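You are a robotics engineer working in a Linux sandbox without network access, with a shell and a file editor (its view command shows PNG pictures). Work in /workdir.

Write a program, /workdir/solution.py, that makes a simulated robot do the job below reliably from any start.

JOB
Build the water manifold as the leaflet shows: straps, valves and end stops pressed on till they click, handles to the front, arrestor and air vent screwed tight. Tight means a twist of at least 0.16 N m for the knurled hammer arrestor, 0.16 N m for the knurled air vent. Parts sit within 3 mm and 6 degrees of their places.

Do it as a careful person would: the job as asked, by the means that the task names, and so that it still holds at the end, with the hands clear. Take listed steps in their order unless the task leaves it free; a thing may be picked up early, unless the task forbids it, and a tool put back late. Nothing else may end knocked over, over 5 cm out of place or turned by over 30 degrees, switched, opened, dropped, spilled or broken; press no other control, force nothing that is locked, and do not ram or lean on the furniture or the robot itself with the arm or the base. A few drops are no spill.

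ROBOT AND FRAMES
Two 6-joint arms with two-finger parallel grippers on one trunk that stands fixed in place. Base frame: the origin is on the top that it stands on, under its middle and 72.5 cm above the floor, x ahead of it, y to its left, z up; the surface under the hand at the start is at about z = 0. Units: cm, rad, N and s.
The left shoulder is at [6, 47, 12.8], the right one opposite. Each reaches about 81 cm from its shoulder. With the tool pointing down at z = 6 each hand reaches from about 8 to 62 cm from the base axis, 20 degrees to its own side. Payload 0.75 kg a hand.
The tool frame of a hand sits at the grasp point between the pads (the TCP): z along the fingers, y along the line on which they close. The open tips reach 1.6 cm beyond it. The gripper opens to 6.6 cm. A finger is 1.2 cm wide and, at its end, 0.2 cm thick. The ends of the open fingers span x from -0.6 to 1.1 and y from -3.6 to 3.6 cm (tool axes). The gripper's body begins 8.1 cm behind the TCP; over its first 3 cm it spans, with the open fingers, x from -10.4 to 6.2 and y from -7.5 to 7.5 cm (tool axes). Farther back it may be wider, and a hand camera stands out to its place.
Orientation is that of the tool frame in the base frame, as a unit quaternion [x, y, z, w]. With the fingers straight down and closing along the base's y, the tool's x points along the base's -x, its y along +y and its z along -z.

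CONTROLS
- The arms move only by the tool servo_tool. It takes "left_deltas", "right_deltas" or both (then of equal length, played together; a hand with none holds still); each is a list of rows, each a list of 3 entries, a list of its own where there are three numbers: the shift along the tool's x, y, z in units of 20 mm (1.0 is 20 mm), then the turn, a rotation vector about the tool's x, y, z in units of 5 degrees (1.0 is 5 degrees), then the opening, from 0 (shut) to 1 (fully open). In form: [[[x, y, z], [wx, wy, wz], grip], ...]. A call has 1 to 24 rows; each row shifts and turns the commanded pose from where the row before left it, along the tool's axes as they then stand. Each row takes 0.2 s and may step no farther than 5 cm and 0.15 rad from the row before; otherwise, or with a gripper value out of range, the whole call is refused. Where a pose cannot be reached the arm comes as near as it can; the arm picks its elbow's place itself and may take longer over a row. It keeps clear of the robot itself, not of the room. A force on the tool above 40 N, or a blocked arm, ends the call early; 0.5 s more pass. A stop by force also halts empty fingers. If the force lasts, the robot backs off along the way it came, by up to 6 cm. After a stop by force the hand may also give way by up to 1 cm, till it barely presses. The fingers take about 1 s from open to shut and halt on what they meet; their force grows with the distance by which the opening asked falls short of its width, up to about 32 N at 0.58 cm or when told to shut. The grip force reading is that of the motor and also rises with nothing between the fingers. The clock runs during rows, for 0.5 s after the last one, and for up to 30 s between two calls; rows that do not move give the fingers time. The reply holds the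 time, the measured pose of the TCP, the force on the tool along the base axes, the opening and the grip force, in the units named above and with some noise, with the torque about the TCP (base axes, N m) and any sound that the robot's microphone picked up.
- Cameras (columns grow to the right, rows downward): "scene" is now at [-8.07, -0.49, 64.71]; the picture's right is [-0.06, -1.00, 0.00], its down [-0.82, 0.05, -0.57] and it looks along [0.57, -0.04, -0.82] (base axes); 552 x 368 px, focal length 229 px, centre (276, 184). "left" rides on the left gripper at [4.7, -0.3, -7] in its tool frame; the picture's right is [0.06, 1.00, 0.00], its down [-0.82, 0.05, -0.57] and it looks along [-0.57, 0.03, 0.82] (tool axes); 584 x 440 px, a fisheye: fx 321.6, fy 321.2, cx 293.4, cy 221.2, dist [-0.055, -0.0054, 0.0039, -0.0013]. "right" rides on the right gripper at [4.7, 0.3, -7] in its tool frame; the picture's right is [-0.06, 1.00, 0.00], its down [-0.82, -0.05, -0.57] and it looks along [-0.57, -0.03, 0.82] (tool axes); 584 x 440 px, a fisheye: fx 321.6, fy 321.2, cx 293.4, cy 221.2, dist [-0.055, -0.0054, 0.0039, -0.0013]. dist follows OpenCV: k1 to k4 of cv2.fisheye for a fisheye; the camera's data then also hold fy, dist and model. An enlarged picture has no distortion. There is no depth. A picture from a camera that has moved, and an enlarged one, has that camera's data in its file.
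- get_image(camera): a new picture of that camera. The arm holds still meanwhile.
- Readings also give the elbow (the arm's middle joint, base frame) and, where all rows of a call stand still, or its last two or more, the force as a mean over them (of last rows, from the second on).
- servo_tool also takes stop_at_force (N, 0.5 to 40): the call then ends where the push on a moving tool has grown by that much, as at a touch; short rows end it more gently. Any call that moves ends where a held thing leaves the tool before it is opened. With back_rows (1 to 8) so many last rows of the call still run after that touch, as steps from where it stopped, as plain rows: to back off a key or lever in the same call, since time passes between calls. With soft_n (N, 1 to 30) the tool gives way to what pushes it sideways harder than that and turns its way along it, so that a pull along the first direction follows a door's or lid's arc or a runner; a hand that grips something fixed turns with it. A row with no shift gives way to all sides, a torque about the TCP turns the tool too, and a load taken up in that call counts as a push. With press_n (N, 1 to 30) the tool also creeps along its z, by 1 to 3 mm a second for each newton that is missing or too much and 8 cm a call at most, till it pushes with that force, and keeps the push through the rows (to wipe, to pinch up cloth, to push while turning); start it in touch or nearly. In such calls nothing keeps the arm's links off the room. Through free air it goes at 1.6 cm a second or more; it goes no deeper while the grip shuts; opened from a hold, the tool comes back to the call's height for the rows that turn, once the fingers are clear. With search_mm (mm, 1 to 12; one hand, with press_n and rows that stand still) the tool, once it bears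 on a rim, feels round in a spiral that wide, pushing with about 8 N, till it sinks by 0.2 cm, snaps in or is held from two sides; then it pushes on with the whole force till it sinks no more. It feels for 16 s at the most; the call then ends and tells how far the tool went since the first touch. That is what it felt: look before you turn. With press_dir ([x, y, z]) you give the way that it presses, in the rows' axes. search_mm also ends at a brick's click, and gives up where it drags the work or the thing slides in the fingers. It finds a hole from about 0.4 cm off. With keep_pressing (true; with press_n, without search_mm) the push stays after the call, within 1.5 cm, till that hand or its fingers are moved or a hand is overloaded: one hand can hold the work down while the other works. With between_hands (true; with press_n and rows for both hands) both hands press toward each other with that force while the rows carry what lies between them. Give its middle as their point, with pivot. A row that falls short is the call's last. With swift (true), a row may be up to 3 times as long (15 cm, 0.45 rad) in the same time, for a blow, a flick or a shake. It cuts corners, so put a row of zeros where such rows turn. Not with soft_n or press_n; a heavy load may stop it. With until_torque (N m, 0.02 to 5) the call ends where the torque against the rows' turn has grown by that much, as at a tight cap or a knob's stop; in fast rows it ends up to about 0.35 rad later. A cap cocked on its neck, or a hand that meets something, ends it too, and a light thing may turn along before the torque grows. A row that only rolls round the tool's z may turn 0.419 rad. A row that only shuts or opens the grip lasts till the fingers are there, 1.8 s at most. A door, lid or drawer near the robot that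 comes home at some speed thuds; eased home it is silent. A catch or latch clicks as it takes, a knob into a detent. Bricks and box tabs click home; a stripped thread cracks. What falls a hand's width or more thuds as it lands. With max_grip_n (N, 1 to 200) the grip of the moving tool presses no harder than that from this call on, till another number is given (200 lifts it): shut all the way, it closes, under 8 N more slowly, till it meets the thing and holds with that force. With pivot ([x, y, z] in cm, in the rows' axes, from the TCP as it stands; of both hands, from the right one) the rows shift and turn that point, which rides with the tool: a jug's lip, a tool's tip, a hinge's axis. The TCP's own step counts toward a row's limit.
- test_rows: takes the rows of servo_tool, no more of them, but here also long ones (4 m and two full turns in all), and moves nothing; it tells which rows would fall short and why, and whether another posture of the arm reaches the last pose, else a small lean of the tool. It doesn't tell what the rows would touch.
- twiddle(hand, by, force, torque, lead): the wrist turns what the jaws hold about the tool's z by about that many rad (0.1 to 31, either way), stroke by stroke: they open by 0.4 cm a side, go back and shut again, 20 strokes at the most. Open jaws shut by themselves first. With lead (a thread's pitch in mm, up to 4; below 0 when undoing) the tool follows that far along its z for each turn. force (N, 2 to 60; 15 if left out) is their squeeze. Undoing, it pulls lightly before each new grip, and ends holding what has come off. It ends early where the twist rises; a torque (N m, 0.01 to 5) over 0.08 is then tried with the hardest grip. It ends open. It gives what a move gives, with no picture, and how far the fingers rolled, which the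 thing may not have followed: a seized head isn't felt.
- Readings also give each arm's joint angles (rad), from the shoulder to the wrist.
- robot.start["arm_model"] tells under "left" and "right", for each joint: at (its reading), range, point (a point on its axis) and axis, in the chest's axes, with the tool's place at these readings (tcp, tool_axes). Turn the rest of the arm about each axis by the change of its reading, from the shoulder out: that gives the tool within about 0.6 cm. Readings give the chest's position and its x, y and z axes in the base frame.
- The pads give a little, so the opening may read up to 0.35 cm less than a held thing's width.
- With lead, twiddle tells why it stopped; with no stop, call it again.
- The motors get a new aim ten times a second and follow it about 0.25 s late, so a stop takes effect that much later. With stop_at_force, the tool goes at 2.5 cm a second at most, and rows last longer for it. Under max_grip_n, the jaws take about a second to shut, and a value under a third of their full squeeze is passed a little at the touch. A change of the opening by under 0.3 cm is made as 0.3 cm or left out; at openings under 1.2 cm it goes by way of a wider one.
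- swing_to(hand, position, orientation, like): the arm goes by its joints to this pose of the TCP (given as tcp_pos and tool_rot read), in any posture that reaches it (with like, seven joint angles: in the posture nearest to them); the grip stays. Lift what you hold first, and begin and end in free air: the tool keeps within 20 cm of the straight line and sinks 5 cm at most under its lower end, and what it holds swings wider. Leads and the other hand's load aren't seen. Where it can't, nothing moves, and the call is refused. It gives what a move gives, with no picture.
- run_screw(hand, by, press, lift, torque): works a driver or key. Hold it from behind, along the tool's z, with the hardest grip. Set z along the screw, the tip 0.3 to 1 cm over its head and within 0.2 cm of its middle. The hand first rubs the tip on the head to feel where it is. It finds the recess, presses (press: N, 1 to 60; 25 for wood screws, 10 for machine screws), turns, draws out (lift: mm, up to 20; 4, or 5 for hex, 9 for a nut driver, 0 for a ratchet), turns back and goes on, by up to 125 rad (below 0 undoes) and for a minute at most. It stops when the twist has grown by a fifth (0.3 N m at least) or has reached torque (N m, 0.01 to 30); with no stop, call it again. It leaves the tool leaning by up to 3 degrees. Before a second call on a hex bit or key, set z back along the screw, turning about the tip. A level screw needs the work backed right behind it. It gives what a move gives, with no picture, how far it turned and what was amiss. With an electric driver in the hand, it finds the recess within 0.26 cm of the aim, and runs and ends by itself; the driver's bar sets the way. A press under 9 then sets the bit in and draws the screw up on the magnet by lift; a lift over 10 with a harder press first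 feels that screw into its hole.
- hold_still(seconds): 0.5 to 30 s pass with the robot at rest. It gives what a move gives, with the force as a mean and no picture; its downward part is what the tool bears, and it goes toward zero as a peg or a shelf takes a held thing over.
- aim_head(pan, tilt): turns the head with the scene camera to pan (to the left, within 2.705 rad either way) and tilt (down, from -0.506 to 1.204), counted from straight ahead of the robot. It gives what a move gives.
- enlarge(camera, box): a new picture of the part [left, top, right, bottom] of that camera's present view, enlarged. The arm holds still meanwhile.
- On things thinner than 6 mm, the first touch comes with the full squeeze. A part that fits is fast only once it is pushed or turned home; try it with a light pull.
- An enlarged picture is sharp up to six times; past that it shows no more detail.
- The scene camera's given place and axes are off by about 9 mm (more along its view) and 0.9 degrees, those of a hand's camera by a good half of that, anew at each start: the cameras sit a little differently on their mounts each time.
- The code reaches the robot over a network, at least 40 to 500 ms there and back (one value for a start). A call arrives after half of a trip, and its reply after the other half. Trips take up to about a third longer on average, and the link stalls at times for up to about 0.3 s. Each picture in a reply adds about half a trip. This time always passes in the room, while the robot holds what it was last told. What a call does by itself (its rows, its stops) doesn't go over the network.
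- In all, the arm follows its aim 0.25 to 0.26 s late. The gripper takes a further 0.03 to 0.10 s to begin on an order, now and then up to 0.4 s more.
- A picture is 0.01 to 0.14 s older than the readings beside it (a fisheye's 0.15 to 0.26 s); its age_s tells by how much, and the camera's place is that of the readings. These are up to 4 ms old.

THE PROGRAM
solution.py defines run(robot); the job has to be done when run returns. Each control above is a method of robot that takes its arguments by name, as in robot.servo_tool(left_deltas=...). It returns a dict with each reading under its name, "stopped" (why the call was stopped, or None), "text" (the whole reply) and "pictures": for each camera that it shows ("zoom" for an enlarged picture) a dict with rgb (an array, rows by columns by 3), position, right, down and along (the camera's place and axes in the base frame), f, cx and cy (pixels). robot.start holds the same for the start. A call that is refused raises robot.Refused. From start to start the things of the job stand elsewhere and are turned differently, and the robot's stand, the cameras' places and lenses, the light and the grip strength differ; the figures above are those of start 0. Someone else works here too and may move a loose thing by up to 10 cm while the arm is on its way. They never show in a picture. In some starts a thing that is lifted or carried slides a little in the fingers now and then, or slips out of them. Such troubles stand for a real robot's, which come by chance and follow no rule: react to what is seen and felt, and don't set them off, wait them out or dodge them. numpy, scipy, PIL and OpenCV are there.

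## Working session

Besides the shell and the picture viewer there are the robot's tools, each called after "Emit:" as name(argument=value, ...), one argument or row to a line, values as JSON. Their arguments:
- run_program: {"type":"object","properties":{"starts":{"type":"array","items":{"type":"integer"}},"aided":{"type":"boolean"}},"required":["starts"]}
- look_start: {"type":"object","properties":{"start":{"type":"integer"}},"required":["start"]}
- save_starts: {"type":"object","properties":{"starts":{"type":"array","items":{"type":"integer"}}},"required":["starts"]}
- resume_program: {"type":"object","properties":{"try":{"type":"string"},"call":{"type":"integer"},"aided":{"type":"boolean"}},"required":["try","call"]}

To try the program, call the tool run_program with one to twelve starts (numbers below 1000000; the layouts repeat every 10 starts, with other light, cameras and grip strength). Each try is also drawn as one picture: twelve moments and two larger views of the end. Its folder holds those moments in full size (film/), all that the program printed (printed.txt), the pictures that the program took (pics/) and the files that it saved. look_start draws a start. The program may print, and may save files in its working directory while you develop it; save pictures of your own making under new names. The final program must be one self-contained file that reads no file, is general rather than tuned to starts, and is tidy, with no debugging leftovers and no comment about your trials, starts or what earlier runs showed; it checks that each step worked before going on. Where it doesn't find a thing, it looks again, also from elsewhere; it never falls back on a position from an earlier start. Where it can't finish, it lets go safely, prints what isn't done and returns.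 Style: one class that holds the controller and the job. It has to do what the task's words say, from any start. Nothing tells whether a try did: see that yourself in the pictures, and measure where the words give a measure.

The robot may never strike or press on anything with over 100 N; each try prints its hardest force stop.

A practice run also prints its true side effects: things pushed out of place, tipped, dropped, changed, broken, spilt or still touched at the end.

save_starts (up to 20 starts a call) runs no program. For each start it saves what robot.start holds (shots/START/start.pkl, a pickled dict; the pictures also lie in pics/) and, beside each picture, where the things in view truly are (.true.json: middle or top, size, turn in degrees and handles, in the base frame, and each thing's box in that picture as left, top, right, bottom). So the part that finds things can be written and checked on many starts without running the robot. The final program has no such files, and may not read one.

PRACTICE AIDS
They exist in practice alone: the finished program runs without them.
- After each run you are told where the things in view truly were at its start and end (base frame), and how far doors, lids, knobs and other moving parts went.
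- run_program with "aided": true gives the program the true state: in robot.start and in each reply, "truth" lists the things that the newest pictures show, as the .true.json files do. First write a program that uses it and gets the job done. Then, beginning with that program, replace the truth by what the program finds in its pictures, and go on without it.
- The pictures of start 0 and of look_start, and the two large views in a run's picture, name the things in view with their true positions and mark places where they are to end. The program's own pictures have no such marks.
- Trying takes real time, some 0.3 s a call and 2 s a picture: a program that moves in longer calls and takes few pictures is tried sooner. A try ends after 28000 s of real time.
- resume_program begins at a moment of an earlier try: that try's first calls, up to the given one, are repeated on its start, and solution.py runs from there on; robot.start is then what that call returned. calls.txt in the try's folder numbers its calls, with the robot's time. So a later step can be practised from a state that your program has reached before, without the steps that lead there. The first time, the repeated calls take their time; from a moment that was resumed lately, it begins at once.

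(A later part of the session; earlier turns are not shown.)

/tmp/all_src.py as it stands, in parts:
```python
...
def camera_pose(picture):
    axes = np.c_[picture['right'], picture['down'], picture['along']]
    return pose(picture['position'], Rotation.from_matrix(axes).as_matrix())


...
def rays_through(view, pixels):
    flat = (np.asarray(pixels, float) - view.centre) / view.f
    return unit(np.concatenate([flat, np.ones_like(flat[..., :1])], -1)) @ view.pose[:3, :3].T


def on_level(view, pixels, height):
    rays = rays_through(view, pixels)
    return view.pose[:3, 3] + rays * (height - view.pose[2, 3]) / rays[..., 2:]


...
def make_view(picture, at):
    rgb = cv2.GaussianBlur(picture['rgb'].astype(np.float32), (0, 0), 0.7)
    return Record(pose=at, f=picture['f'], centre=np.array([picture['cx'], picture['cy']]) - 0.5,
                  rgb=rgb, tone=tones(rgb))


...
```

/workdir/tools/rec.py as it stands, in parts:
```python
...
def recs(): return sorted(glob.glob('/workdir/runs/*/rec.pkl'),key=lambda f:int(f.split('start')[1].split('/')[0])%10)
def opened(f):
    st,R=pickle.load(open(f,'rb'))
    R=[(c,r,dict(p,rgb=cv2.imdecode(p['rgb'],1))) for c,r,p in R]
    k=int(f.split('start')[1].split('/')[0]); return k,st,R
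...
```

```bash
cd /workdir; cat tools/devclass.py tools/build.py tools/rec.py tools/rec_survey.py tools/rec_col.py tools/ed.py tools/off.py tools/offplan.py tools/mont.py
```

```text
# ======== DEV
import pickle, time, zlib, base64, sys, traceback
np.set_printoptions(precision=2, suppress=True, linewidth=220)
import types
sys.modules['devrec']=types.ModuleType('devrec'); sys.modules['devrec'].Record=Record; Record.__module__='devrec'
def overlay(view,items,wanted=None,spacing=4,col=(255,0,255)):
    w=compose(items); e=visible_edges(view,w,list(range(len(items))) if wanted is None else wanted,spacing,1.0)
    im=np.clip(view.rgb*1.25,0,255).astype(np.uint8)
    q=np.round(project(view,e.point)).astype(int); im[q[:,1],q[:,0]]=col
    return im
def tw(t): return np.r_[t[:3],t[3:]/DEG]
def ls(t): return '['+' '.join(f'{v:.2f}' for v in t)+']'
class Dev(ManifoldBuilder):
    n=0; t=0; truth=None; view=None; seat=None
    def say(s,*a):
        with open('log.txt','a') as f: print(f'[{s.n} {s.t:.0f}s]',*a,file=f)
    def call(s,control,**k):
        s.n+=1; r=super().call(control,**k); s.t=r.get('t',s.t); s.truth=r.get('truth',s.truth)
        if 't' in r:
            s.r={a:b for a,b in r.items() if a!='pictures'}
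            keep=' | '.join(l for l in r['text'].split('\n') if not l.startswith(('t:','left_','right_','left joints','right joints','chest','head pan','stopped')))
            if r['stopped'] or keep.strip() and not keep.startswith('All'): s.say('  >',control,r['stopped'] or '',keep[:200],r.get('heard',''))
        return r
    def draw(s,view,camera):
        shown=s.shown(camera); view.pose=located(camera)
        im=overlay(view,[(b.solid,located(b)) for b in shown]+s.hiding(camera),list(range(len(shown))))
        cv2.imwrite(f'ov_{s.n:04d}_{camera.name}.jpg',im[:,:,::-1],[cv2.IMWRITE_JPEG_QUALITY,88])
    def hand_view(s,arm): s.view=super().hand_view(arm); return s.view
    def panorama(s): s.view=super().panorama(); return s.view
    def poor(s,lim=0.5): return ' '.join(f'{b.name.replace(" ","_")}:{b.seen:.0f}/{b.fit:.2f}' for b in s.parts if b.seen>12 and b.fit<lim and b.name!='leaflet')
    def look(s,arm,*needed):
        l0=arm.load.local.copy() if arm.load else None; n0=[located(p) for p in needed]; load=arm.load
        try: super().look(arm,*needed)
        finally:
            s.draw(s.view,arm.camera)
            s.say('  look',' '.join(f'{p.name.replace(" ","_")} {sum(o.seen for o in s.family(p)):.0f}/{s.agreement(p):.2f}'+(f' moved {ls(tw(offset(located(p),a)))}' if np.abs(offset(located(p),a)[:3]).max()>0.25 else '') for p,a in zip(needed,n0)),
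                  f'load {load.seen:.0f}/{load.fit:.2f} '+(f'slid {ls(tw(offset(inv(l0),inv(load.local))))}' if np.abs(offset(load.local,l0)[:3]).max()>0.25 else '') if load else '','| poor',s.poor())
    def survey(s):
        t0=time.process_time(); super().survey(); s.draw(s.view,s.scene); s.say('SURVEY',f'{time.process_time()-t0:.0f}s missing',s.missing(),'poor',s.poor(0.55))
    def seek(s,view,camera):
        super().seek(view,camera); s.draw(view,camera)
    def add_part(s,name,at,*a):
        p=super().add_part(name,at,*a); s.say('  found',name,ls(middle_of(p)),'up',round(at[2,2],1),'yaw',round(heading(at[:3,0])/DEG)); return p
    def forget(s,part): s.say('  forget',part.name,ls(middle_of(part)),f'{part.seen:.0f}/{part.fit:.2f}'); super().forget(part)
    def pick(s,move):
        g=move.grasp; s.say('PICK',move.part.name,ls(middle_of(move.part)),move.arm.side,f'cost {move.cost:.2f} tilt {math.degrees(math.atan2(-g[2,0],-g[2,2])):.0f} h {move.height} w {move.width}','flip' if not np.allclose(move.start,located(move.part),atol=0.5) else '','to',ls(move.goal[:3,3]))
        super().pick(move); s.say('  in hand',ls(tw(offset(inv(move.part.local),g))),'w',move.arm.width,'grip',s.r[move.arm.side+'_gripper_force'])
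    def settle(s,arm,tool,*a):
        n=s.n; super().settle(arm,tool,*a); s.say('  settled',s.n-n,ls(tw(offset(located(arm),tool))))
    def press(s,arm,force,rows,**k):
        a=located(arm); super().press(arm,force,rows,**k)
        s.say('  press',force,k or '','went',ls(tw(offset(located(arm),a))),'over',round(s.height_over(arm,place_of(s.seat)),2) if arm.load else '','F',s.r[arm.side+'_wrist_force'],'w',arm.width)
    def roll(s,arm,angle,*a,**k):
        q=arm.q[5]; r=super().roll(arm,angle,*a,**k)
        if k: s.say(f'  stroke {arm.q[5]-q:.2f} T {arm.twist}')
        return r
    def put_down(s,arm,*a):
        s.say('PUT DOWN',arm.load.name); super().put_down(arm,*a)
    def make_reachable(s,*a):
        b=located(s.board); super().make_reachable(*a); s.say('BOARD shift',ls(s.board_shift),'moved',ls(tw(offset(located(s.board),b))))
    def tighten(s,arm):
        q=arm.q[5]; r=super().tighten(arm); s.say(f'  tighten {arm.q[5]-q:.2f} T {arm.twist}',r); return r
    def fill(s,seat):
        s.seat=seat; s.say('FILL',s.seats.index(seat),seat.name)
        try: super().fill(seat)
        except Setback as e: s.say('SETBACK',e); raise
        s.say('DONE',seat.name,f'misfit {s.misfit(seat):.2f}',ls(tw(offset(seat.part.local,seat.at))),f'{seat.part.seen:.0f}/{seat.part.fit:.2f}')
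    def recover(s,seat):
        try: super().recover(seat)
        except Setback as e: s.say('SETBACK in recover',e); raise
    def finish(s,seat):
        if not seat.done: s.checkpoint(f'{s.seats.index(seat):02d}')
        return super().finish(seat)
    def checkpoint(s,tag):
        d={a:b for a,b in s.__dict__.items() if a not in('robot','view','prepare')}
        things=[b for b in s.belief.bodies if b.__dict__.get('name') in KINDS]
        for p in things: p.solid=None
        pickle.dump(d,open(f'cp_{tag}_{s.n}.pkl','wb'))
        for p in things: p.solid=KINDS[p.name].solid
    @classmethod
    def restore(cls,robot,blob):
        s=cls.__new__(cls); s.__dict__.update(pickle.loads(zlib.decompress(base64.b64decode(blob)))); s.robot=robot
        for p in s.belief.bodies:
            if p.__dict__.get('name') in KINDS: p.solid=KINDS[p.name].solid
        for a in s.arms:
            for f,sh in zip(a.fingers,FINGERS.values()): f.solid=sh
        s.prepare=lambda: None
        return s
    def part(s,name,k=0): return [p for p in s.parts if p.name==name][k]
    def state(s,tag,arm,ref=None):
        s.say(tag,arm.side,'tcp',located(arm)[:3,3],'' if ref is None else ('off',tw(offset(located(arm),ref)).round(2).tolist()),'F',s.r[arm.side+'_wrist_force'],'T',s.r[arm.side+'_ft_torque'],'w',arm.width,s.r[arm.side+'_gripper_force'])
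def run(robot):
    s=Dev.restore(robot,BLOB) if 'BLOB' in globals() else Dev(robot)
    try: s.build()
    except Exception: s.say(traceback.format_exc()); raise
"""build.py [dev] [experiment.py] [checkpoint.pkl] -> solution.py"""
import sys,zlib,base64; sys.path.insert(0,'/workdir/tools')
from dv import source
s=source()
if len(sys.argv)>1:
    s=s.split('\ndef run(robot)')[0]+open('/workdir/tools/devclass.py').read()
    for a in sys.argv[1:]:
        if a.endswith('.pkl'): s+='\nBLOB='+repr(base64.b64encode(zlib.compress(open(a,'rb').read())))+'\n'
        if a.endswith('.py'): s+=open(a).read()
compile(s,'solution.py','exec'); open('/workdir/solution.py','w').write(s); print(len(s.splitlines()),'lines')
import sys; sys.path.insert(0,'/workdir/tools')
from off import *
NAMES={'blue manifold bar':'blue bar','red manifold bar':'red bar','blue pex pipe':'blue pipe','red pex pipe':'red pipe','blue shut-off valve':'blue valve','red shut-off valve':'red valve','knurled hammer arrestor':'arrestor','brass end stop':'end stop'}
def truth(k):
    T=[]
    for f in glob.glob(f'/workdir/shots/{k%10}/pics/*.true.json'):
        for t in json.load(open(f))['things']:
            n=NAMES.get(t['name'],t['name'])
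            if not any(n==m and np.linalg.norm(np.array(t['centre'])-c)<0.5 for m,c in T): T.append((n,np.array(t['centre'])))
    return T
def recs(): return sorted(glob.glob('/workdir/runs/*/rec.pkl'),key=lambda f:int(f.split('start')[1].split('/')[0])%10)
def opened(f):
    st,R=pickle.load(open(f,'rb'))
    R=[(c,r,dict(p,rgb=cv2.imdecode(p['rgb'],1))) for c,r,p in R]
    k=int(f.split('start')[1].split('/')[0]); return k,st,R
def feed(s,R):
    it=iter(R)
    def pic(*a):
        c,r,p=next(it); s.take_in(r); return p
    s.picture=pic
os.makedirs('/tmp/rec',exist_ok=True); os.chdir('/tmp/rec')
def populate(s,k,doubt=0.25):
    for n,at in pickle.load(open('/workdir/layouts.pkl','rb'))[k%10]:
        p=s.add_part(n,at,None,ON_TABLE*doubt)
        if n=='board': s.seats[0].part,s.seats[0].done=p,True
def old(k):
    L=pickle.load(open(f'/workdir/runs/009_start{k}/log.pkl','rb'))['log']; st=pickle.load(open(f'/workdir/shots/{k%10}/start.pkl','rb'))
    return k,st,[('scene',l['r'],l['pic']) for l in L[:5]]
def everything():
    for f in recs(): yield lambda f=f: opened(f)
    for k in range(10,20): yield lambda k=k: old(k)
from rec import *
for f in recs()[int(sys.argv[1])::2]:
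    k,st,R=opened(f); s=Dev(Record(start=st)); feed(s,R[:5]); s.n=k; t0=time.time(); s.survey(); del s.picture
    print(k,f'{time.time()-t0:.0f}s missing',s.missing(),'|',' '.join(f'{p.name}{ls(middle_of(p)[:2])}{"L" if located(p)[2,2]<0.5 else ""}{p.seen:.0f}/{p.fit:.2f}' for p in s.parts if p.name in('vent','strap','end stop') or p.fit<0.45 and p.name!='leaflet'),flush=True)
    s.checkpoint('S')
from rec import *
out={}
for get in list(everything())[int(sys.argv[1])::2]:
    k,st,R=get(); s=Dev(Record(start=st)); s.n=k; populate(s,k); feed(s,R); v=s.panorama(); s.match(v,s.scene,[[p for p in s.parts if p.name!='leaflet']]); s.match(v,s.scene)
    print(k,s.poor(0.5),flush=True)
    items=[(p.solid,located(p)) for p in s.parts]+s.hiding(s.scene); w=compose(items)
    g=np.stack(np.meshgrid(np.arange(200,min(1380,v.rgb.shape[1]),2),np.arange(200,min(950,v.rgb.shape[0]),2)),-1); rays=rays_through(v,g)
    met=np.concatenate([cast(w,v.pose[:3,3],r)[0] for r in np.array_split(rays.reshape(-1,3),12)]).reshape(g.shape[:2])
    mat=w.material[met]; own=np.array([p.name for p in s.parts]+['x']*len(items))[w.owner[met]]
    P=on_level(v,g,0); mat[(mat==TABLE)&~((P[...,0]>-5)&(P[...,0]<55)&(np.abs(P[...,1])<42))]=-1
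    mat=np.where((own=='rack'),20,np.where((own=='vent')&(mat==STEEL),21,mat))
    rgb=v.rgb[g[...,1],g[...,0]]; D={}
    for m in np.unique(mat):
        mask=cv2.erode((mat==m).astype(np.uint8),np.ones((2,2) if m==WHITE else (3,3)))>0
        if m>=0 and mask.any(): x=rgb[mask]; D[m]=x[::len(x)//3000+1]
    out[k]=D
pickle.dump(out,open(f'col{sys.argv[1]}.pkl','wb'))
def sub(path,old,new,count=1):
    s=open(path).read(); assert s.count(old)>=1,(path,old); open(path,'w').write(s.replace(old,new,count))
def between(path,a,b,new):
    s=open(path).read(); i=s.index(a); j=s.index(b,i) if b else len(s); open(path,'w').write(s[:i]+new+s[j:])
"""offline access to a checkpoint: from off import *; s=load('runs/../cp_x.pkl')"""
import sys; sys.path.insert(0,'/workdir/tools')
from dv import *
_s=source().split('\ndef run(robot)')[0]+open('/workdir/tools/devclass.py').read(); open('/tmp/all_src.py','w').write(_s)
exec(compile(_s,'/tmp/all_src.py','exec'),globals())
def load(path):
    return Dev.restore(Record(start={}),base64.b64encode(zlib.compress(open(path,'rb').read())))
def stream(path):
    out=[]
    with open(path,'rb') as f:
        while True:
            try: out.append(pickle.load(f))
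            except EOFError: return out
import sys; sys.path.insert(0,'/workdir/tools')
from off import *
z=float(os.environ.get('ZERO',0))
for k in map(int,sys.argv[1:]):
    s=load(f'/tmp/os/cp_L_{k}.pkl'); out=[]; t0=time.time()
    for a,sg in zip(s.arms,(1,-1)): a.chain.zero=np.array([sg*z,0,0,0,0,0])
    def show(m): return f"{m.arm.side[0]}{math.degrees(math.atan2(-m.grasp[2,0],-m.grasp[2,2])):.0f}{'s' if m.width<handling_of(m.part).holds[0][1] else ''}:{m.cost:.1f}"
    for seat in s.seats[1:]:
        txt=seat.name.replace(' ','')[:6]
        for _ in range(4):
            parts=[p for p in s.loose() if p.name==seat.name]
            if not parts: txt+=' MISSING'; break
            m=None
            for p in parts: m=s.plan_fitting(p,s.ways_up(p),place_of(seat),m.cost if m else np.inf) or m
            if m: txt+=' '+show(m); break
            m=Record(part=parts[0])
            if not any(s.grasps(parts[0],[place_of(seat)])): txt+=' UNREACHABLE'; break
            t1=time.time(); d=next(filter(None,itertools.chain((s.plan_detour(p,place_of(seat)) for p in parts),map(s.plan_shunt,parts))),None)
            if not d: txt+=f' NONE({time.time()-t1:.0f}s)'; break
            txt+=f' DETOUR({show(d)} {time.time()-t1:.0f}s to {d.goal[:2,3]})'; attach(s.belief,d.part,None,d.goal,ON_TABLE)
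        seat.part=m.part if parts else s.add_part(seat.name,pose(),None,ON_TABLE)
        attach(s.belief,seat.part,seat.base.part,place_of(seat),ON_TABLE); out.append(txt)
    print(k,f'{time.time()-t0:.0f}s',' | '.join(out),flush=True)
import sys,cv2,numpy as np
# usage: mont.py out cols scale files...
out=sys.argv[1]; cols=int(sys.argv[2]); sc=float(sys.argv[3]); fs=sys.argv[4:]
ims=[cv2.imread(f) for f in fs]
ims=[cv2.resize(i,None,fx=sc,fy=sc,interpolation=cv2.INTER_CUBIC if sc>1 else cv2.INTER_AREA) for i in ims]
h=max(i.shape[0] for i in ims); w=max(i.shape[1] for i in ims)
rows=(len(ims)+cols-1)//cols
M=np.zeros((rows*h,cols*w,3),np.uint8)
for k,(i,f) in enumerate(zip(ims,fs)):
    i=i.copy(); cv2.putText(i,f.split('/')[-1][:-4],(3,12),0,0.4,(0,255,255),1)
    M[k//cols*h:k//cols*h+i.shape[0],k%cols*w:k%cols*w+i.shape[1]]=i
cv2.imwrite(out,M)
```

```bash
cd /workdir && ls /tmp/rec | head -80; ls /tmp/os | head -40; cat tools/dv.py; ls runs/028_start100 runs/027_start7 | head -80
```

```text
col0.pkl
col1.pkl
cp_S_100.pkl
cp_S_101.pkl
cp_S_102.pkl
cp_S_103.pkl
cp_S_104.pkl
cp_S_105.pkl
cp_S_106.pkl
cp_S_108.pkl
cp_S_109.pkl
cp_S_7.pkl
log.txt
ov_0007_scene.jpg
ov_0100_scene.jpg
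ov_0101_scene.jpg
ov_0102_scene.jpg
ov_0103_scene.jpg
ov_0104_scene.jpg
ov_0105_scene.jpg
ov_0106_scene.jpg
ov_0108_scene.jpg
ov_0109_scene.jpg
cp_L_10.pkl
cp_L_11.pkl
cp_L_12.pkl
cp_L_13.pkl
cp_L_14.pkl
cp_L_15.pkl
cp_L_16.pkl
cp_L_17.pkl
cp_L_18.pkl
cp_L_19.pkl
log.txt
ov_0010_scene.jpg
ov_0011_scene.jpg
ov_0012_scene.jpg
ov_0013_scene.jpg
ov_0014_scene.jpg
ov_0015_scene.jpg
ov_0016_scene.jpg
ov_0017_scene.jpg
ov_0018_scene.jpg
ov_0019_scene.jpg
import sys,json,glob,pickle,os,time
def source(upto=99):
    return ''.join(open(f).read() for f in sorted(glob.glob('/workdir/src/*.py')) if int(os.path.basename(f)[:2])<=upto)
def load_src(ns,upto=99):
    s=source(upto); open('/tmp/all_src.py','w').write(s); exec(compile(s,'/tmp/all_src.py','exec'),ns)
import numpy as np, cv2
np.set_printoptions(precision=2,suppress=True,linewidth=220)
def loadpic(path):
    p=json.load(open(path[:-4]+'.json')); p['rgb']=cv2.imread(path)[:,:,::-1].copy(); return p
def mont(ims,cols,out='/tmp/a.png',sc=1):
    ims=[cv2.resize(i,None,fx=sc,fy=sc,interpolation=cv2.INTER_CUBIC if sc>1 else cv2.INTER_AREA) for i in ims]
    h=max(i.shape[0] for i in ims); w=max(i.shape[1] for i in ims); rows=(len(ims)+cols-1)//cols
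    M=np.zeros((rows*h,cols*w,3),np.uint8)
    for k,i in enumerate(ims): M[k//cols*h:k//cols*h+i.shape[0],k%cols*w:k%cols*w+i.shape[1]]=i
    cv2.imwrite(out,M[:,:,::-1])
runs/027_start7:
calls.txt
cp_01_37.pkl
film
film.png
log.txt
ov_0010_scene.jpg
ov_0023_left.jpg
ov_0028_right.jpg
ov_0033_left.jpg
ov_0037_right.jpg
ov_0039_right.jpg
ov_0041_right.jpg
ov_0046_right.jpg
ov_0048_right.jpg
ov_0050_right.jpg
ov_0061_right.jpg
ov_0068_scene.jpg
ov_0070_right.jpg
ov_0072_right.jpg
ov_0085_scene.jpg
ov_0087_right.jpg
ov_0094_scene.jpg
ov_0096_right.jpg
ov_0098_right.jpg
ov_0105_scene.jpg
ov_0107_right.jpg
ov_0109_right.jpg
ov_0111_right.jpg
ov_0118_scene.jpg
ov_0120_right.jpg
ov_0122_right.jpg
ov_0124_right.jpg
ov_0130_right.jpg
pics
printed.txt
solution.py

runs/028_start100:
calls.txt
film
film.png
log.txt
pics
printed.txt
rec.pkl
solution.py
```

```bash
cd /workdir && python3 tools/mont.py /tmp/a.png 2 0.55 /tmp/rec/ov_0100_scene.jpg /tmp/rec/ov_0109_scene.jpg /tmp/rec/ov_0007_scene.jpg /tmp/rec/ov_0105_scene.jpg
```

```text
(no output)
```

View /tmp/a.png

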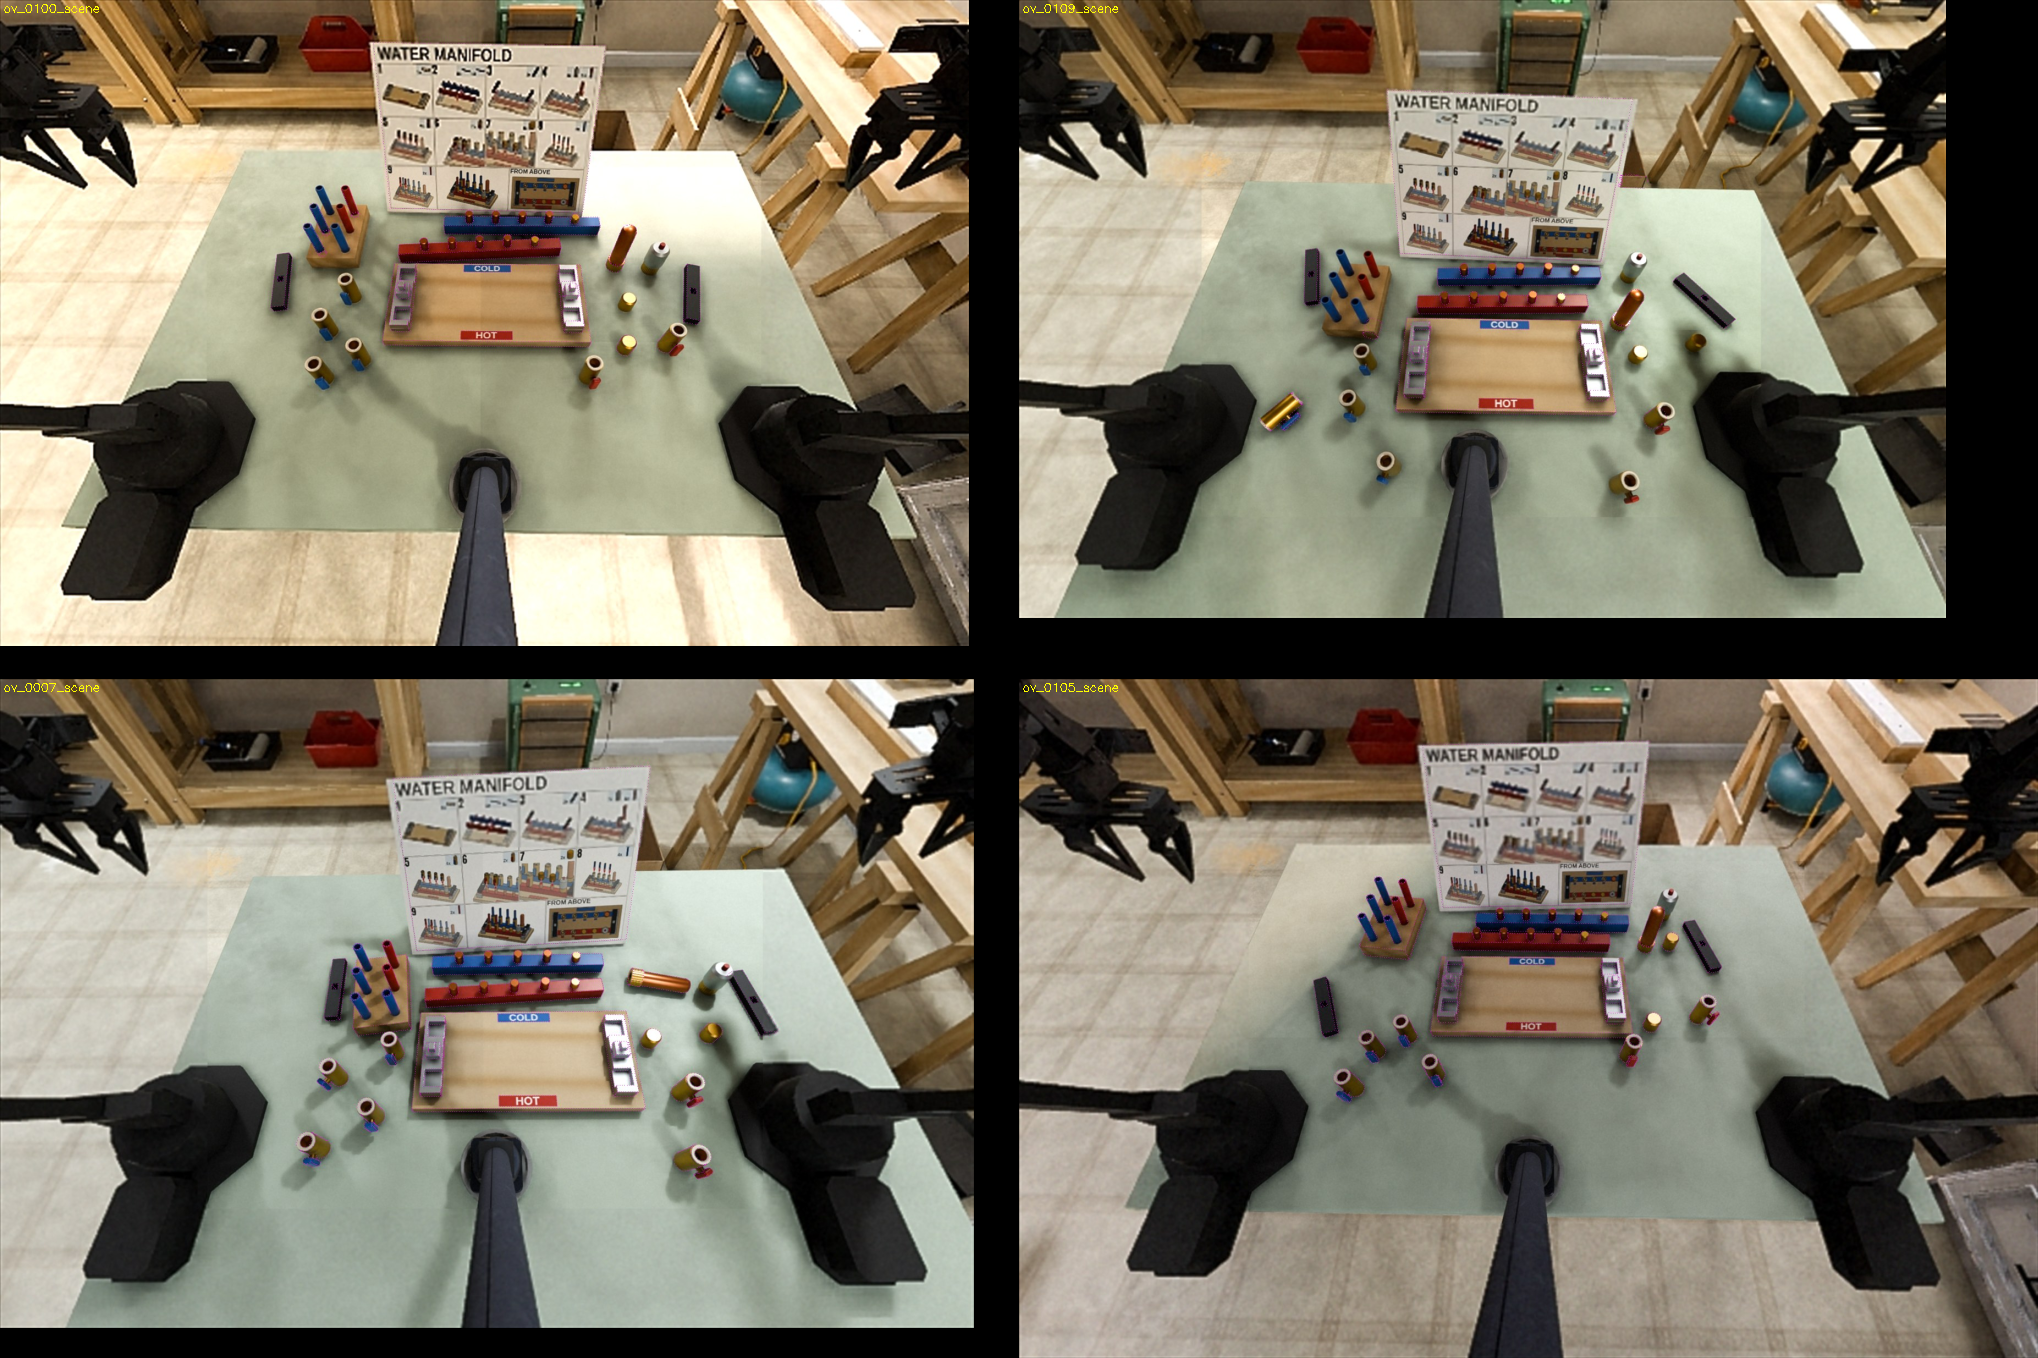

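```bash
cd /workdir/tools && cat > rec_tab.py <<'E'
from rec import *
for f in recs():
    k,st,R=opened(f); print('start',k)
    for c,r,p in R[:1]+R[5:]:
        v=make_view(p,camera_pose(p)); h,w=v.rgb.shape[:2]
        g=np.stack(np.meshgrid(np.arange(0,w,5),np.arange(0,h,5)),-1); P=on_level(v,g,0); d=rays_through(v,g)[...,2]<0
        t=v.tone[g[...,1],g[...,0]]; rgb=v.rgb[g[...,1],g[...,0]]
        m=d&(P[...,0]>0)&(P[...,0]<52)&(np.abs(P[...,1])<42); m2=m&(t[...,1]<0.3)&(t[...,2]>55)
        x=np.median(rgb[m2],0); ch=np.median(rgb[m2]/rgb[m2][:,1:2],0)
        print('  ',c,f'{m.mean():.2f} {m2.mean():.2f}',x,ch, np.percentile(rgb[m2][:,1],[10,90]))
E
OMP_NUM_THREADS=1 python3 rec_tab.py | awk 'NR<=200' | cut -c1-90 | paste - - - | cut -c1-230
```

```text
start 100	   scene 0.19 0.14 [126.29 127.11 103.57] [0.99 1.   0.81] [ 93.02 144.13]	   left 0.84 0.53 [87.69 87.95 70.27] [0.99 1.   0.79] [ 63.27 106.32]
   left 0.67 0.43 [91.87 92.05 73.07] [1.   1.   0.79] [ 63.67 110.95]	   left 0.76 0.44 [92.96 93.49 74.08] [0.99 1.   0.79] [ 69.2  103.45]	   left 0.43 0.28 [102.51 103.54  82.68] [0.99 1.   0.8 ] [ 72.35 114.34]
   left 0.60 0.40 [97.77 98.36 78.36] [0.99 1.   0.8 ] [ 71.07 111.65]	   right 0.84 0.57 [110.12 115.34  94.9 ] [0.96 1.   0.83] [ 80.36 130.68]	   right 0.67 0.43 [100.61 105.78  88.11] [0.95 1.   0.84] [ 77.61 127.71]
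   right 0.78 0.52 [107.14 112.83  93.71] [0.95 1.   0.84] [ 80.46 130.76]	   right 0.42 0.28 [115.48 121.17 100.54] [0.95 1.   0.84] [ 97.51 136.87]	   right 0.59 0.42 [114.   120.25  99.35] [0.95 1.   0.83] [ 91.03 143.77]
start 101	   scene 0.24 0.19 [133.9  144.22 129.59] [0.91 1.   0.9 ] [105.92 175.45]	   left 0.84 0.59 [119.66 136.65 118.81] [0.87 1.   0.89] [ 95.77 158.42]
   left 0.68 0.44 [107.09 122.82 109.35] [0.87 1.   0.9 ] [ 85.76 165.43]	   left 0.76 0.45 [105.65 117.58  93.72] [0.88 1.   0.88] [ 75.29 131.81]	   left 0.43 0.27 [118.27 135.82 123.96] [0.87 1.   0.92] [ 95.25 163.72]
   left 0.60 0.38 [115.83 133.76 120.72] [0.86 1.   0.91] [ 91.38 168.63]	   right 0.84 0.52 [110.23 114.96  95.03] [0.95 1.   0.83] [ 79.65 150.36]	   right 0.67 0.42 [127.93 133.45 115.66] [0.95 1.   0.89] [ 81.68 167.47]
   right 0.77 0.48 [114.87 120.56 100.68] [0.95 1.   0.87] [ 77.66 153.86]	   right 0.42 0.27 [111.02 117.5   98.69] [0.95 1.   0.85] [ 88.88 147.08]	   right 0.58 0.39 [118.01 124.08 103.48] [0.95 1.   0.85] [ 83.05 161.82]
start 102	   scene 0.27 0.21 [119.33 128.84 115.55] [0.92 1.   0.91] [ 86.45 144.19]	   left 0.84 0.55 [ 96.53 105.65  93.34] [0.91 1.   0.89] [ 73.41 120.78]
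   left 0.67 0.49 [ 94.77 104.    92.22] [0.91 1.   0.89] [ 72.63 116.99]	   left 0.76 0.45 [ 99.13 108.01  92.28] [0.92 1.   0.89] [ 67.93 119.55]	   left 0.43 0.29 [109.8  120.46 108.06] [0.91 1.   0.9 ] [ 84.1  127.47]
   left 0.60 0.40 [ 99.02 108.02  96.85] [0.91 1.   0.9 ] [ 75.61 116.88]	   right 0.84 0.51 [100.07 110.32  95.97] [0.9 1.  0.9] [ 68.33 124.58]	   right 0.66 0.47 [108.31 118.84  99.62] [0.9  1.   0.91] [ 73.74 134.17]
   right 0.77 0.51 [103.3  114.07  97.69] [0.9  1.   0.91] [ 74.82 129.77]	   right 0.42 0.27 [101.07 111.31  99.89] [0.9  1.   0.91] [ 69.41 130.19]	   right 0.58 0.36 [104.65 116.33 101.14] [0.9  1.   0.91] [ 73.94 140.29]
start 103	   scene 0.25 0.19 [109.11 120.95 110.45] [0.9  1.   0.93] [ 84.44 138.6 ]	   left 0.84 0.56 [ 90.02 101.79  92.17] [0.88 1.   0.93] [ 73.56 112.26]
   left 0.68 0.48 [79.85 90.42 82.35] [0.88 1.   0.93] [ 70.74 104.16]	   left 0.76 0.52 [88.07 97.16 82.88] [0.88 1.   0.92] [ 69.49 106.31]	   left 0.43 0.28 [ 93.01 106.15  98.49] [0.88 1.   0.93] [ 78.99 113.1 ]
   left 0.60 0.41 [ 88.27 100.33  92.8 ] [0.88 1.   0.93] [ 73.95 109.52]	   right 0.84 0.57 [112.19 122.01 110.35] [0.91 1.   0.91] [ 89.29 141.46]	   right 0.67 0.45 [122.68 124.59 108.88] [0.93 1.   0.92] [ 79.54 150.68]
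   right 0.77 0.49 [118.39 128.72 116.01] [0.91 1.   0.92] [ 89.34 146.75]	   right 0.42 0.27 [105.95 116.17 105.62] [0.91 1.   0.92] [ 86.04 135.77]	   right 0.59 0.41 [111.98 121.8  107.74] [0.91 1.   0.91] [ 77.08 148.08]
start 104	   scene 0.30 0.21 [110.94 119.45 101.85] [0.93 1.   0.85] [ 82.69 133.07]	   left 0.84 0.53 [ 98.37 105.22  91.76] [0.93 1.   0.87] [ 76.58 122.49]
   left 0.67 0.44 [100.97 107.92  94.06] [0.93 1.   0.87] [ 77.6  123.15]	   left 0.76 0.33 [93.25 99.99 86.64] [0.94 1.   0.87] [ 67.79 114.43]	   left 0.43 0.25 [ 98.88 106.18  92.48] [0.93 1.   0.87] [ 78.1  115.95]
   left 0.60 0.38 [101.99 109.4   95.33] [0.93 1.   0.87] [ 79.03 120.61]	   right 0.84 0.49 [111.34 120.01 102.56] [0.93 1.   0.85] [ 80.83 135.34]	   right 0.66 0.37 [119.31 128.54 111.18] [0.93 1.   0.87] [ 75.23 143.66]
   right 0.76 0.46 [117.36 126.7  108.57] [0.93 1.   0.86] [ 81.02 141.83]	   right 0.42 0.26 [113.62 122.88 104.62] [0.93 1.   0.86] [ 91.14 134.8 ]	   right 0.58 0.35 [110.03 118.67 101.33] [0.93 1.   0.85] [ 79.55 136.41]
start 105	   scene 0.17 0.13 [ 96.77 102.83  92.67] [0.94 1.   0.9 ] [ 75.29 120.  ]	   left 0.85 0.60 [ 96.73 105.84  95.59] [0.9  1.   0.93] [ 74.54 121.38]
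   left 0.67 0.46 [ 93.79 102.65  93.04] [0.9  1.   0.93] [ 72.4 117.5]	   left 0.76 0.56 [104.74 112.08 100.04] [0.91 1.   0.94] [ 76.24 123.01]	   left 0.43 0.28 [102.01 113.24 106.28] [0.9  1.   0.94] [ 85.26 125.22]
   left 0.60 0.41 [ 96.98 107.19 100.1 ] [0.9  1.   0.94] [ 77.14 121.35]	   right 0.84 0.55 [104.16 107.64  98.26] [0.97 1.   0.91] [ 78.09 120.77]	   right 0.66 0.46 [120.39 123.63 113.91] [0.97 1.   0.92] [ 84.79 134.89]
   right 0.78 0.53 [120.44 123.99 113.82] [0.97 1.   0.92] [ 83.3  139.32]	   right 0.42 0.28 [113.7  116.8  107.15] [0.97 1.   0.92] [ 90.86 127.31]	   right 0.58 0.42 [117.87 121.64 110.6 ] [0.97 1.   0.91] [ 90.33 142.17]
start 106	   scene 0.23 0.16 [ 97.86 106.32  93.06] [0.92 1.   0.88] [ 77.36 132.62]	   left 0.84 0.47 [77.66 85.04 73.04] [0.91 1.   0.86] [64.39 96.37]
   left 0.67 0.43 [ 95.41 103.95  90.17] [0.92 1.   0.87] [ 73.26 134.61]	   left 0.76 0.39 [88.21 96.19 82.55] [0.92 1.   0.86] [ 66.92 112.52]	   left 0.43 0.27 [103.42 113.07  98.14] [0.91 1.   0.87] [ 83.99 133.07]
   left 0.60 0.38 [ 97.66 106.49  92.63] [0.92 1.   0.87] [ 77.43 129.56]	   right 0.84 0.47 [ 92.21 100.75  88.74] [0.91 1.   0.88] [ 70.78 123.82]	   right 0.66 0.36 [101.34 110.92  99.59] [0.92 1.   0.9 ] [ 65.47 135.72]
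   right 0.77 0.48 [103.25 113.33 100.29] [0.91 1.   0.89] [ 70.4  141.21]	   right 0.42 0.25 [ 98.87 108.83  96.07] [0.91 1.   0.89] [ 79.88 134.24]	   right 0.58 0.35 [112.82 123.61 109.84] [0.91 1.   0.89] [ 77.42 152.93]
start 7	   scene 0.19 0.15 [130.91 135.63 122.53] [0.94 1.   0.92] [ 81.83 155.77]	   left 0.84 0.49 [129.02 136.28 119.91] [0.94 1.   0.9 ] [ 78.74 157.12]
   left 0.67 0.37 [146.51 153.26 138.8 ] [0.95 1.   0.91] [ 80.65 167.74]	   left 0.75 0.40 [132.54 134.61 113.23] [1.   1.   0.87] [ 83.51 147.03]	   left 0.43 0.23 [121.93 129.48 116.2 ] [0.94 1.   0.9 ] [ 83.03 140.55]
   left 0.60 0.38 [134.49 142.17 128.49] [0.94 1.   0.9 ] [ 88.43 158.8 ]	   right 0.84 0.49 [160.16 149.9  129.46] [0.99 1.   0.93] [ 96.85 172.14]	   right 0.67 0.43 [159.03 160.27 149.34] [0.97 1.   0.93] [ 89.47 177.09]
   right 0.77 0.46 [150.06 150.83 138.09] [0.97 1.   0.93] [ 93.66 169.35]	   right 0.42 0.25 [154.15 155.83 143.79] [0.97 1.   0.93] [ 95.14 175.79]	   right 0.59 0.38 [152.52 158.25 146.39] [0.96 1.   0.93] [ 73.49 181.26]
start 108	   scene 0.24 0.17 [107.9  109.59  97.84] [0.98 1.   0.89] [ 75.25 148.7 ]	   left 0.84 0.48 [85.94 90.55 82.25] [0.95 1.   0.91] [ 64.09 105.73]
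   left 0.67 0.44 [94.09 98.86 90.5 ] [0.94 1.   0.91] [ 68.94 121.97]	   left 0.76 0.35 [87.22 91.7  84.32] [0.95 1.   0.91] [ 62.77 105.37]	   left 0.43 0.26 [92.26 97.78 89.83] [0.94 1.   0.91] [ 69.78 112.63]
   left 0.60 0.38 [88.54 93.68 85.78] [0.94 1.   0.91] [ 68.17 107.11]	   right 0.84 0.47 [89.15 93.83 83.62] [0.96 1.   0.89] [ 71.33 135.85]	   right 0.67 0.36 [ 99.59 100.24  87.23] [0.99 1.   0.88] [ 66.82 135.45]
   right 0.78 0.45 [100.73 103.93  91.12] [0.98 1.   0.88] [ 70.6  137.39]	   right 0.42 0.25 [101.82 103.86  90.71] [0.99 1.   0.88] [ 79.67 134.68]	   right 0.59 0.34 [107.39 107.93  93.92] [0.99 1.   0.87] [ 70.83 144.2 ]
start 109	   scene 0.21 0.14 [117.58 122.41 105.61] [0.95 1.   0.86] [ 83.   153.82]	   left 0.84 0.44 [ 98.58 103.63  87.2 ] [0.95 1.   0.84] [ 70.89 126.2 ]
   left 0.67 0.36 [119.29 125.15 105.8 ] [0.95 1.   0.84] [ 80.52 142.36]	   left 0.76 0.26 [ 95.15 100.22  83.38] [0.95 1.   0.84] [ 65.18 127.65]	   left 0.43 0.24 [114.92 121.41 102.18] [0.95 1.   0.84] [ 82.09 135.28]
   left 0.60 0.35 [114.11 119.66 100.44] [0.95 1.   0.84] [ 78.89 138.88]	   right 0.84 0.38 [104.71 107.58  91.24] [0.97 1.   0.84] [ 68.25 138.36]	   right 0.66 0.38 [129.89 136.34 115.38] [0.96 1.   0.85] [ 65.67 154.28]
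   right 0.77 0.39 [105.9  111.42  92.7 ] [0.96 1.   0.84] [ 67.85 137.39]	   right 0.42 0.23 [106.1  109.88  91.65] [0.96 1.   0.84] [ 75.89 136.27]	   right 0.59 0.30 [103.49 108.41  90.65] [0.96 1.   0.84] [ 68.45 125.86]
```

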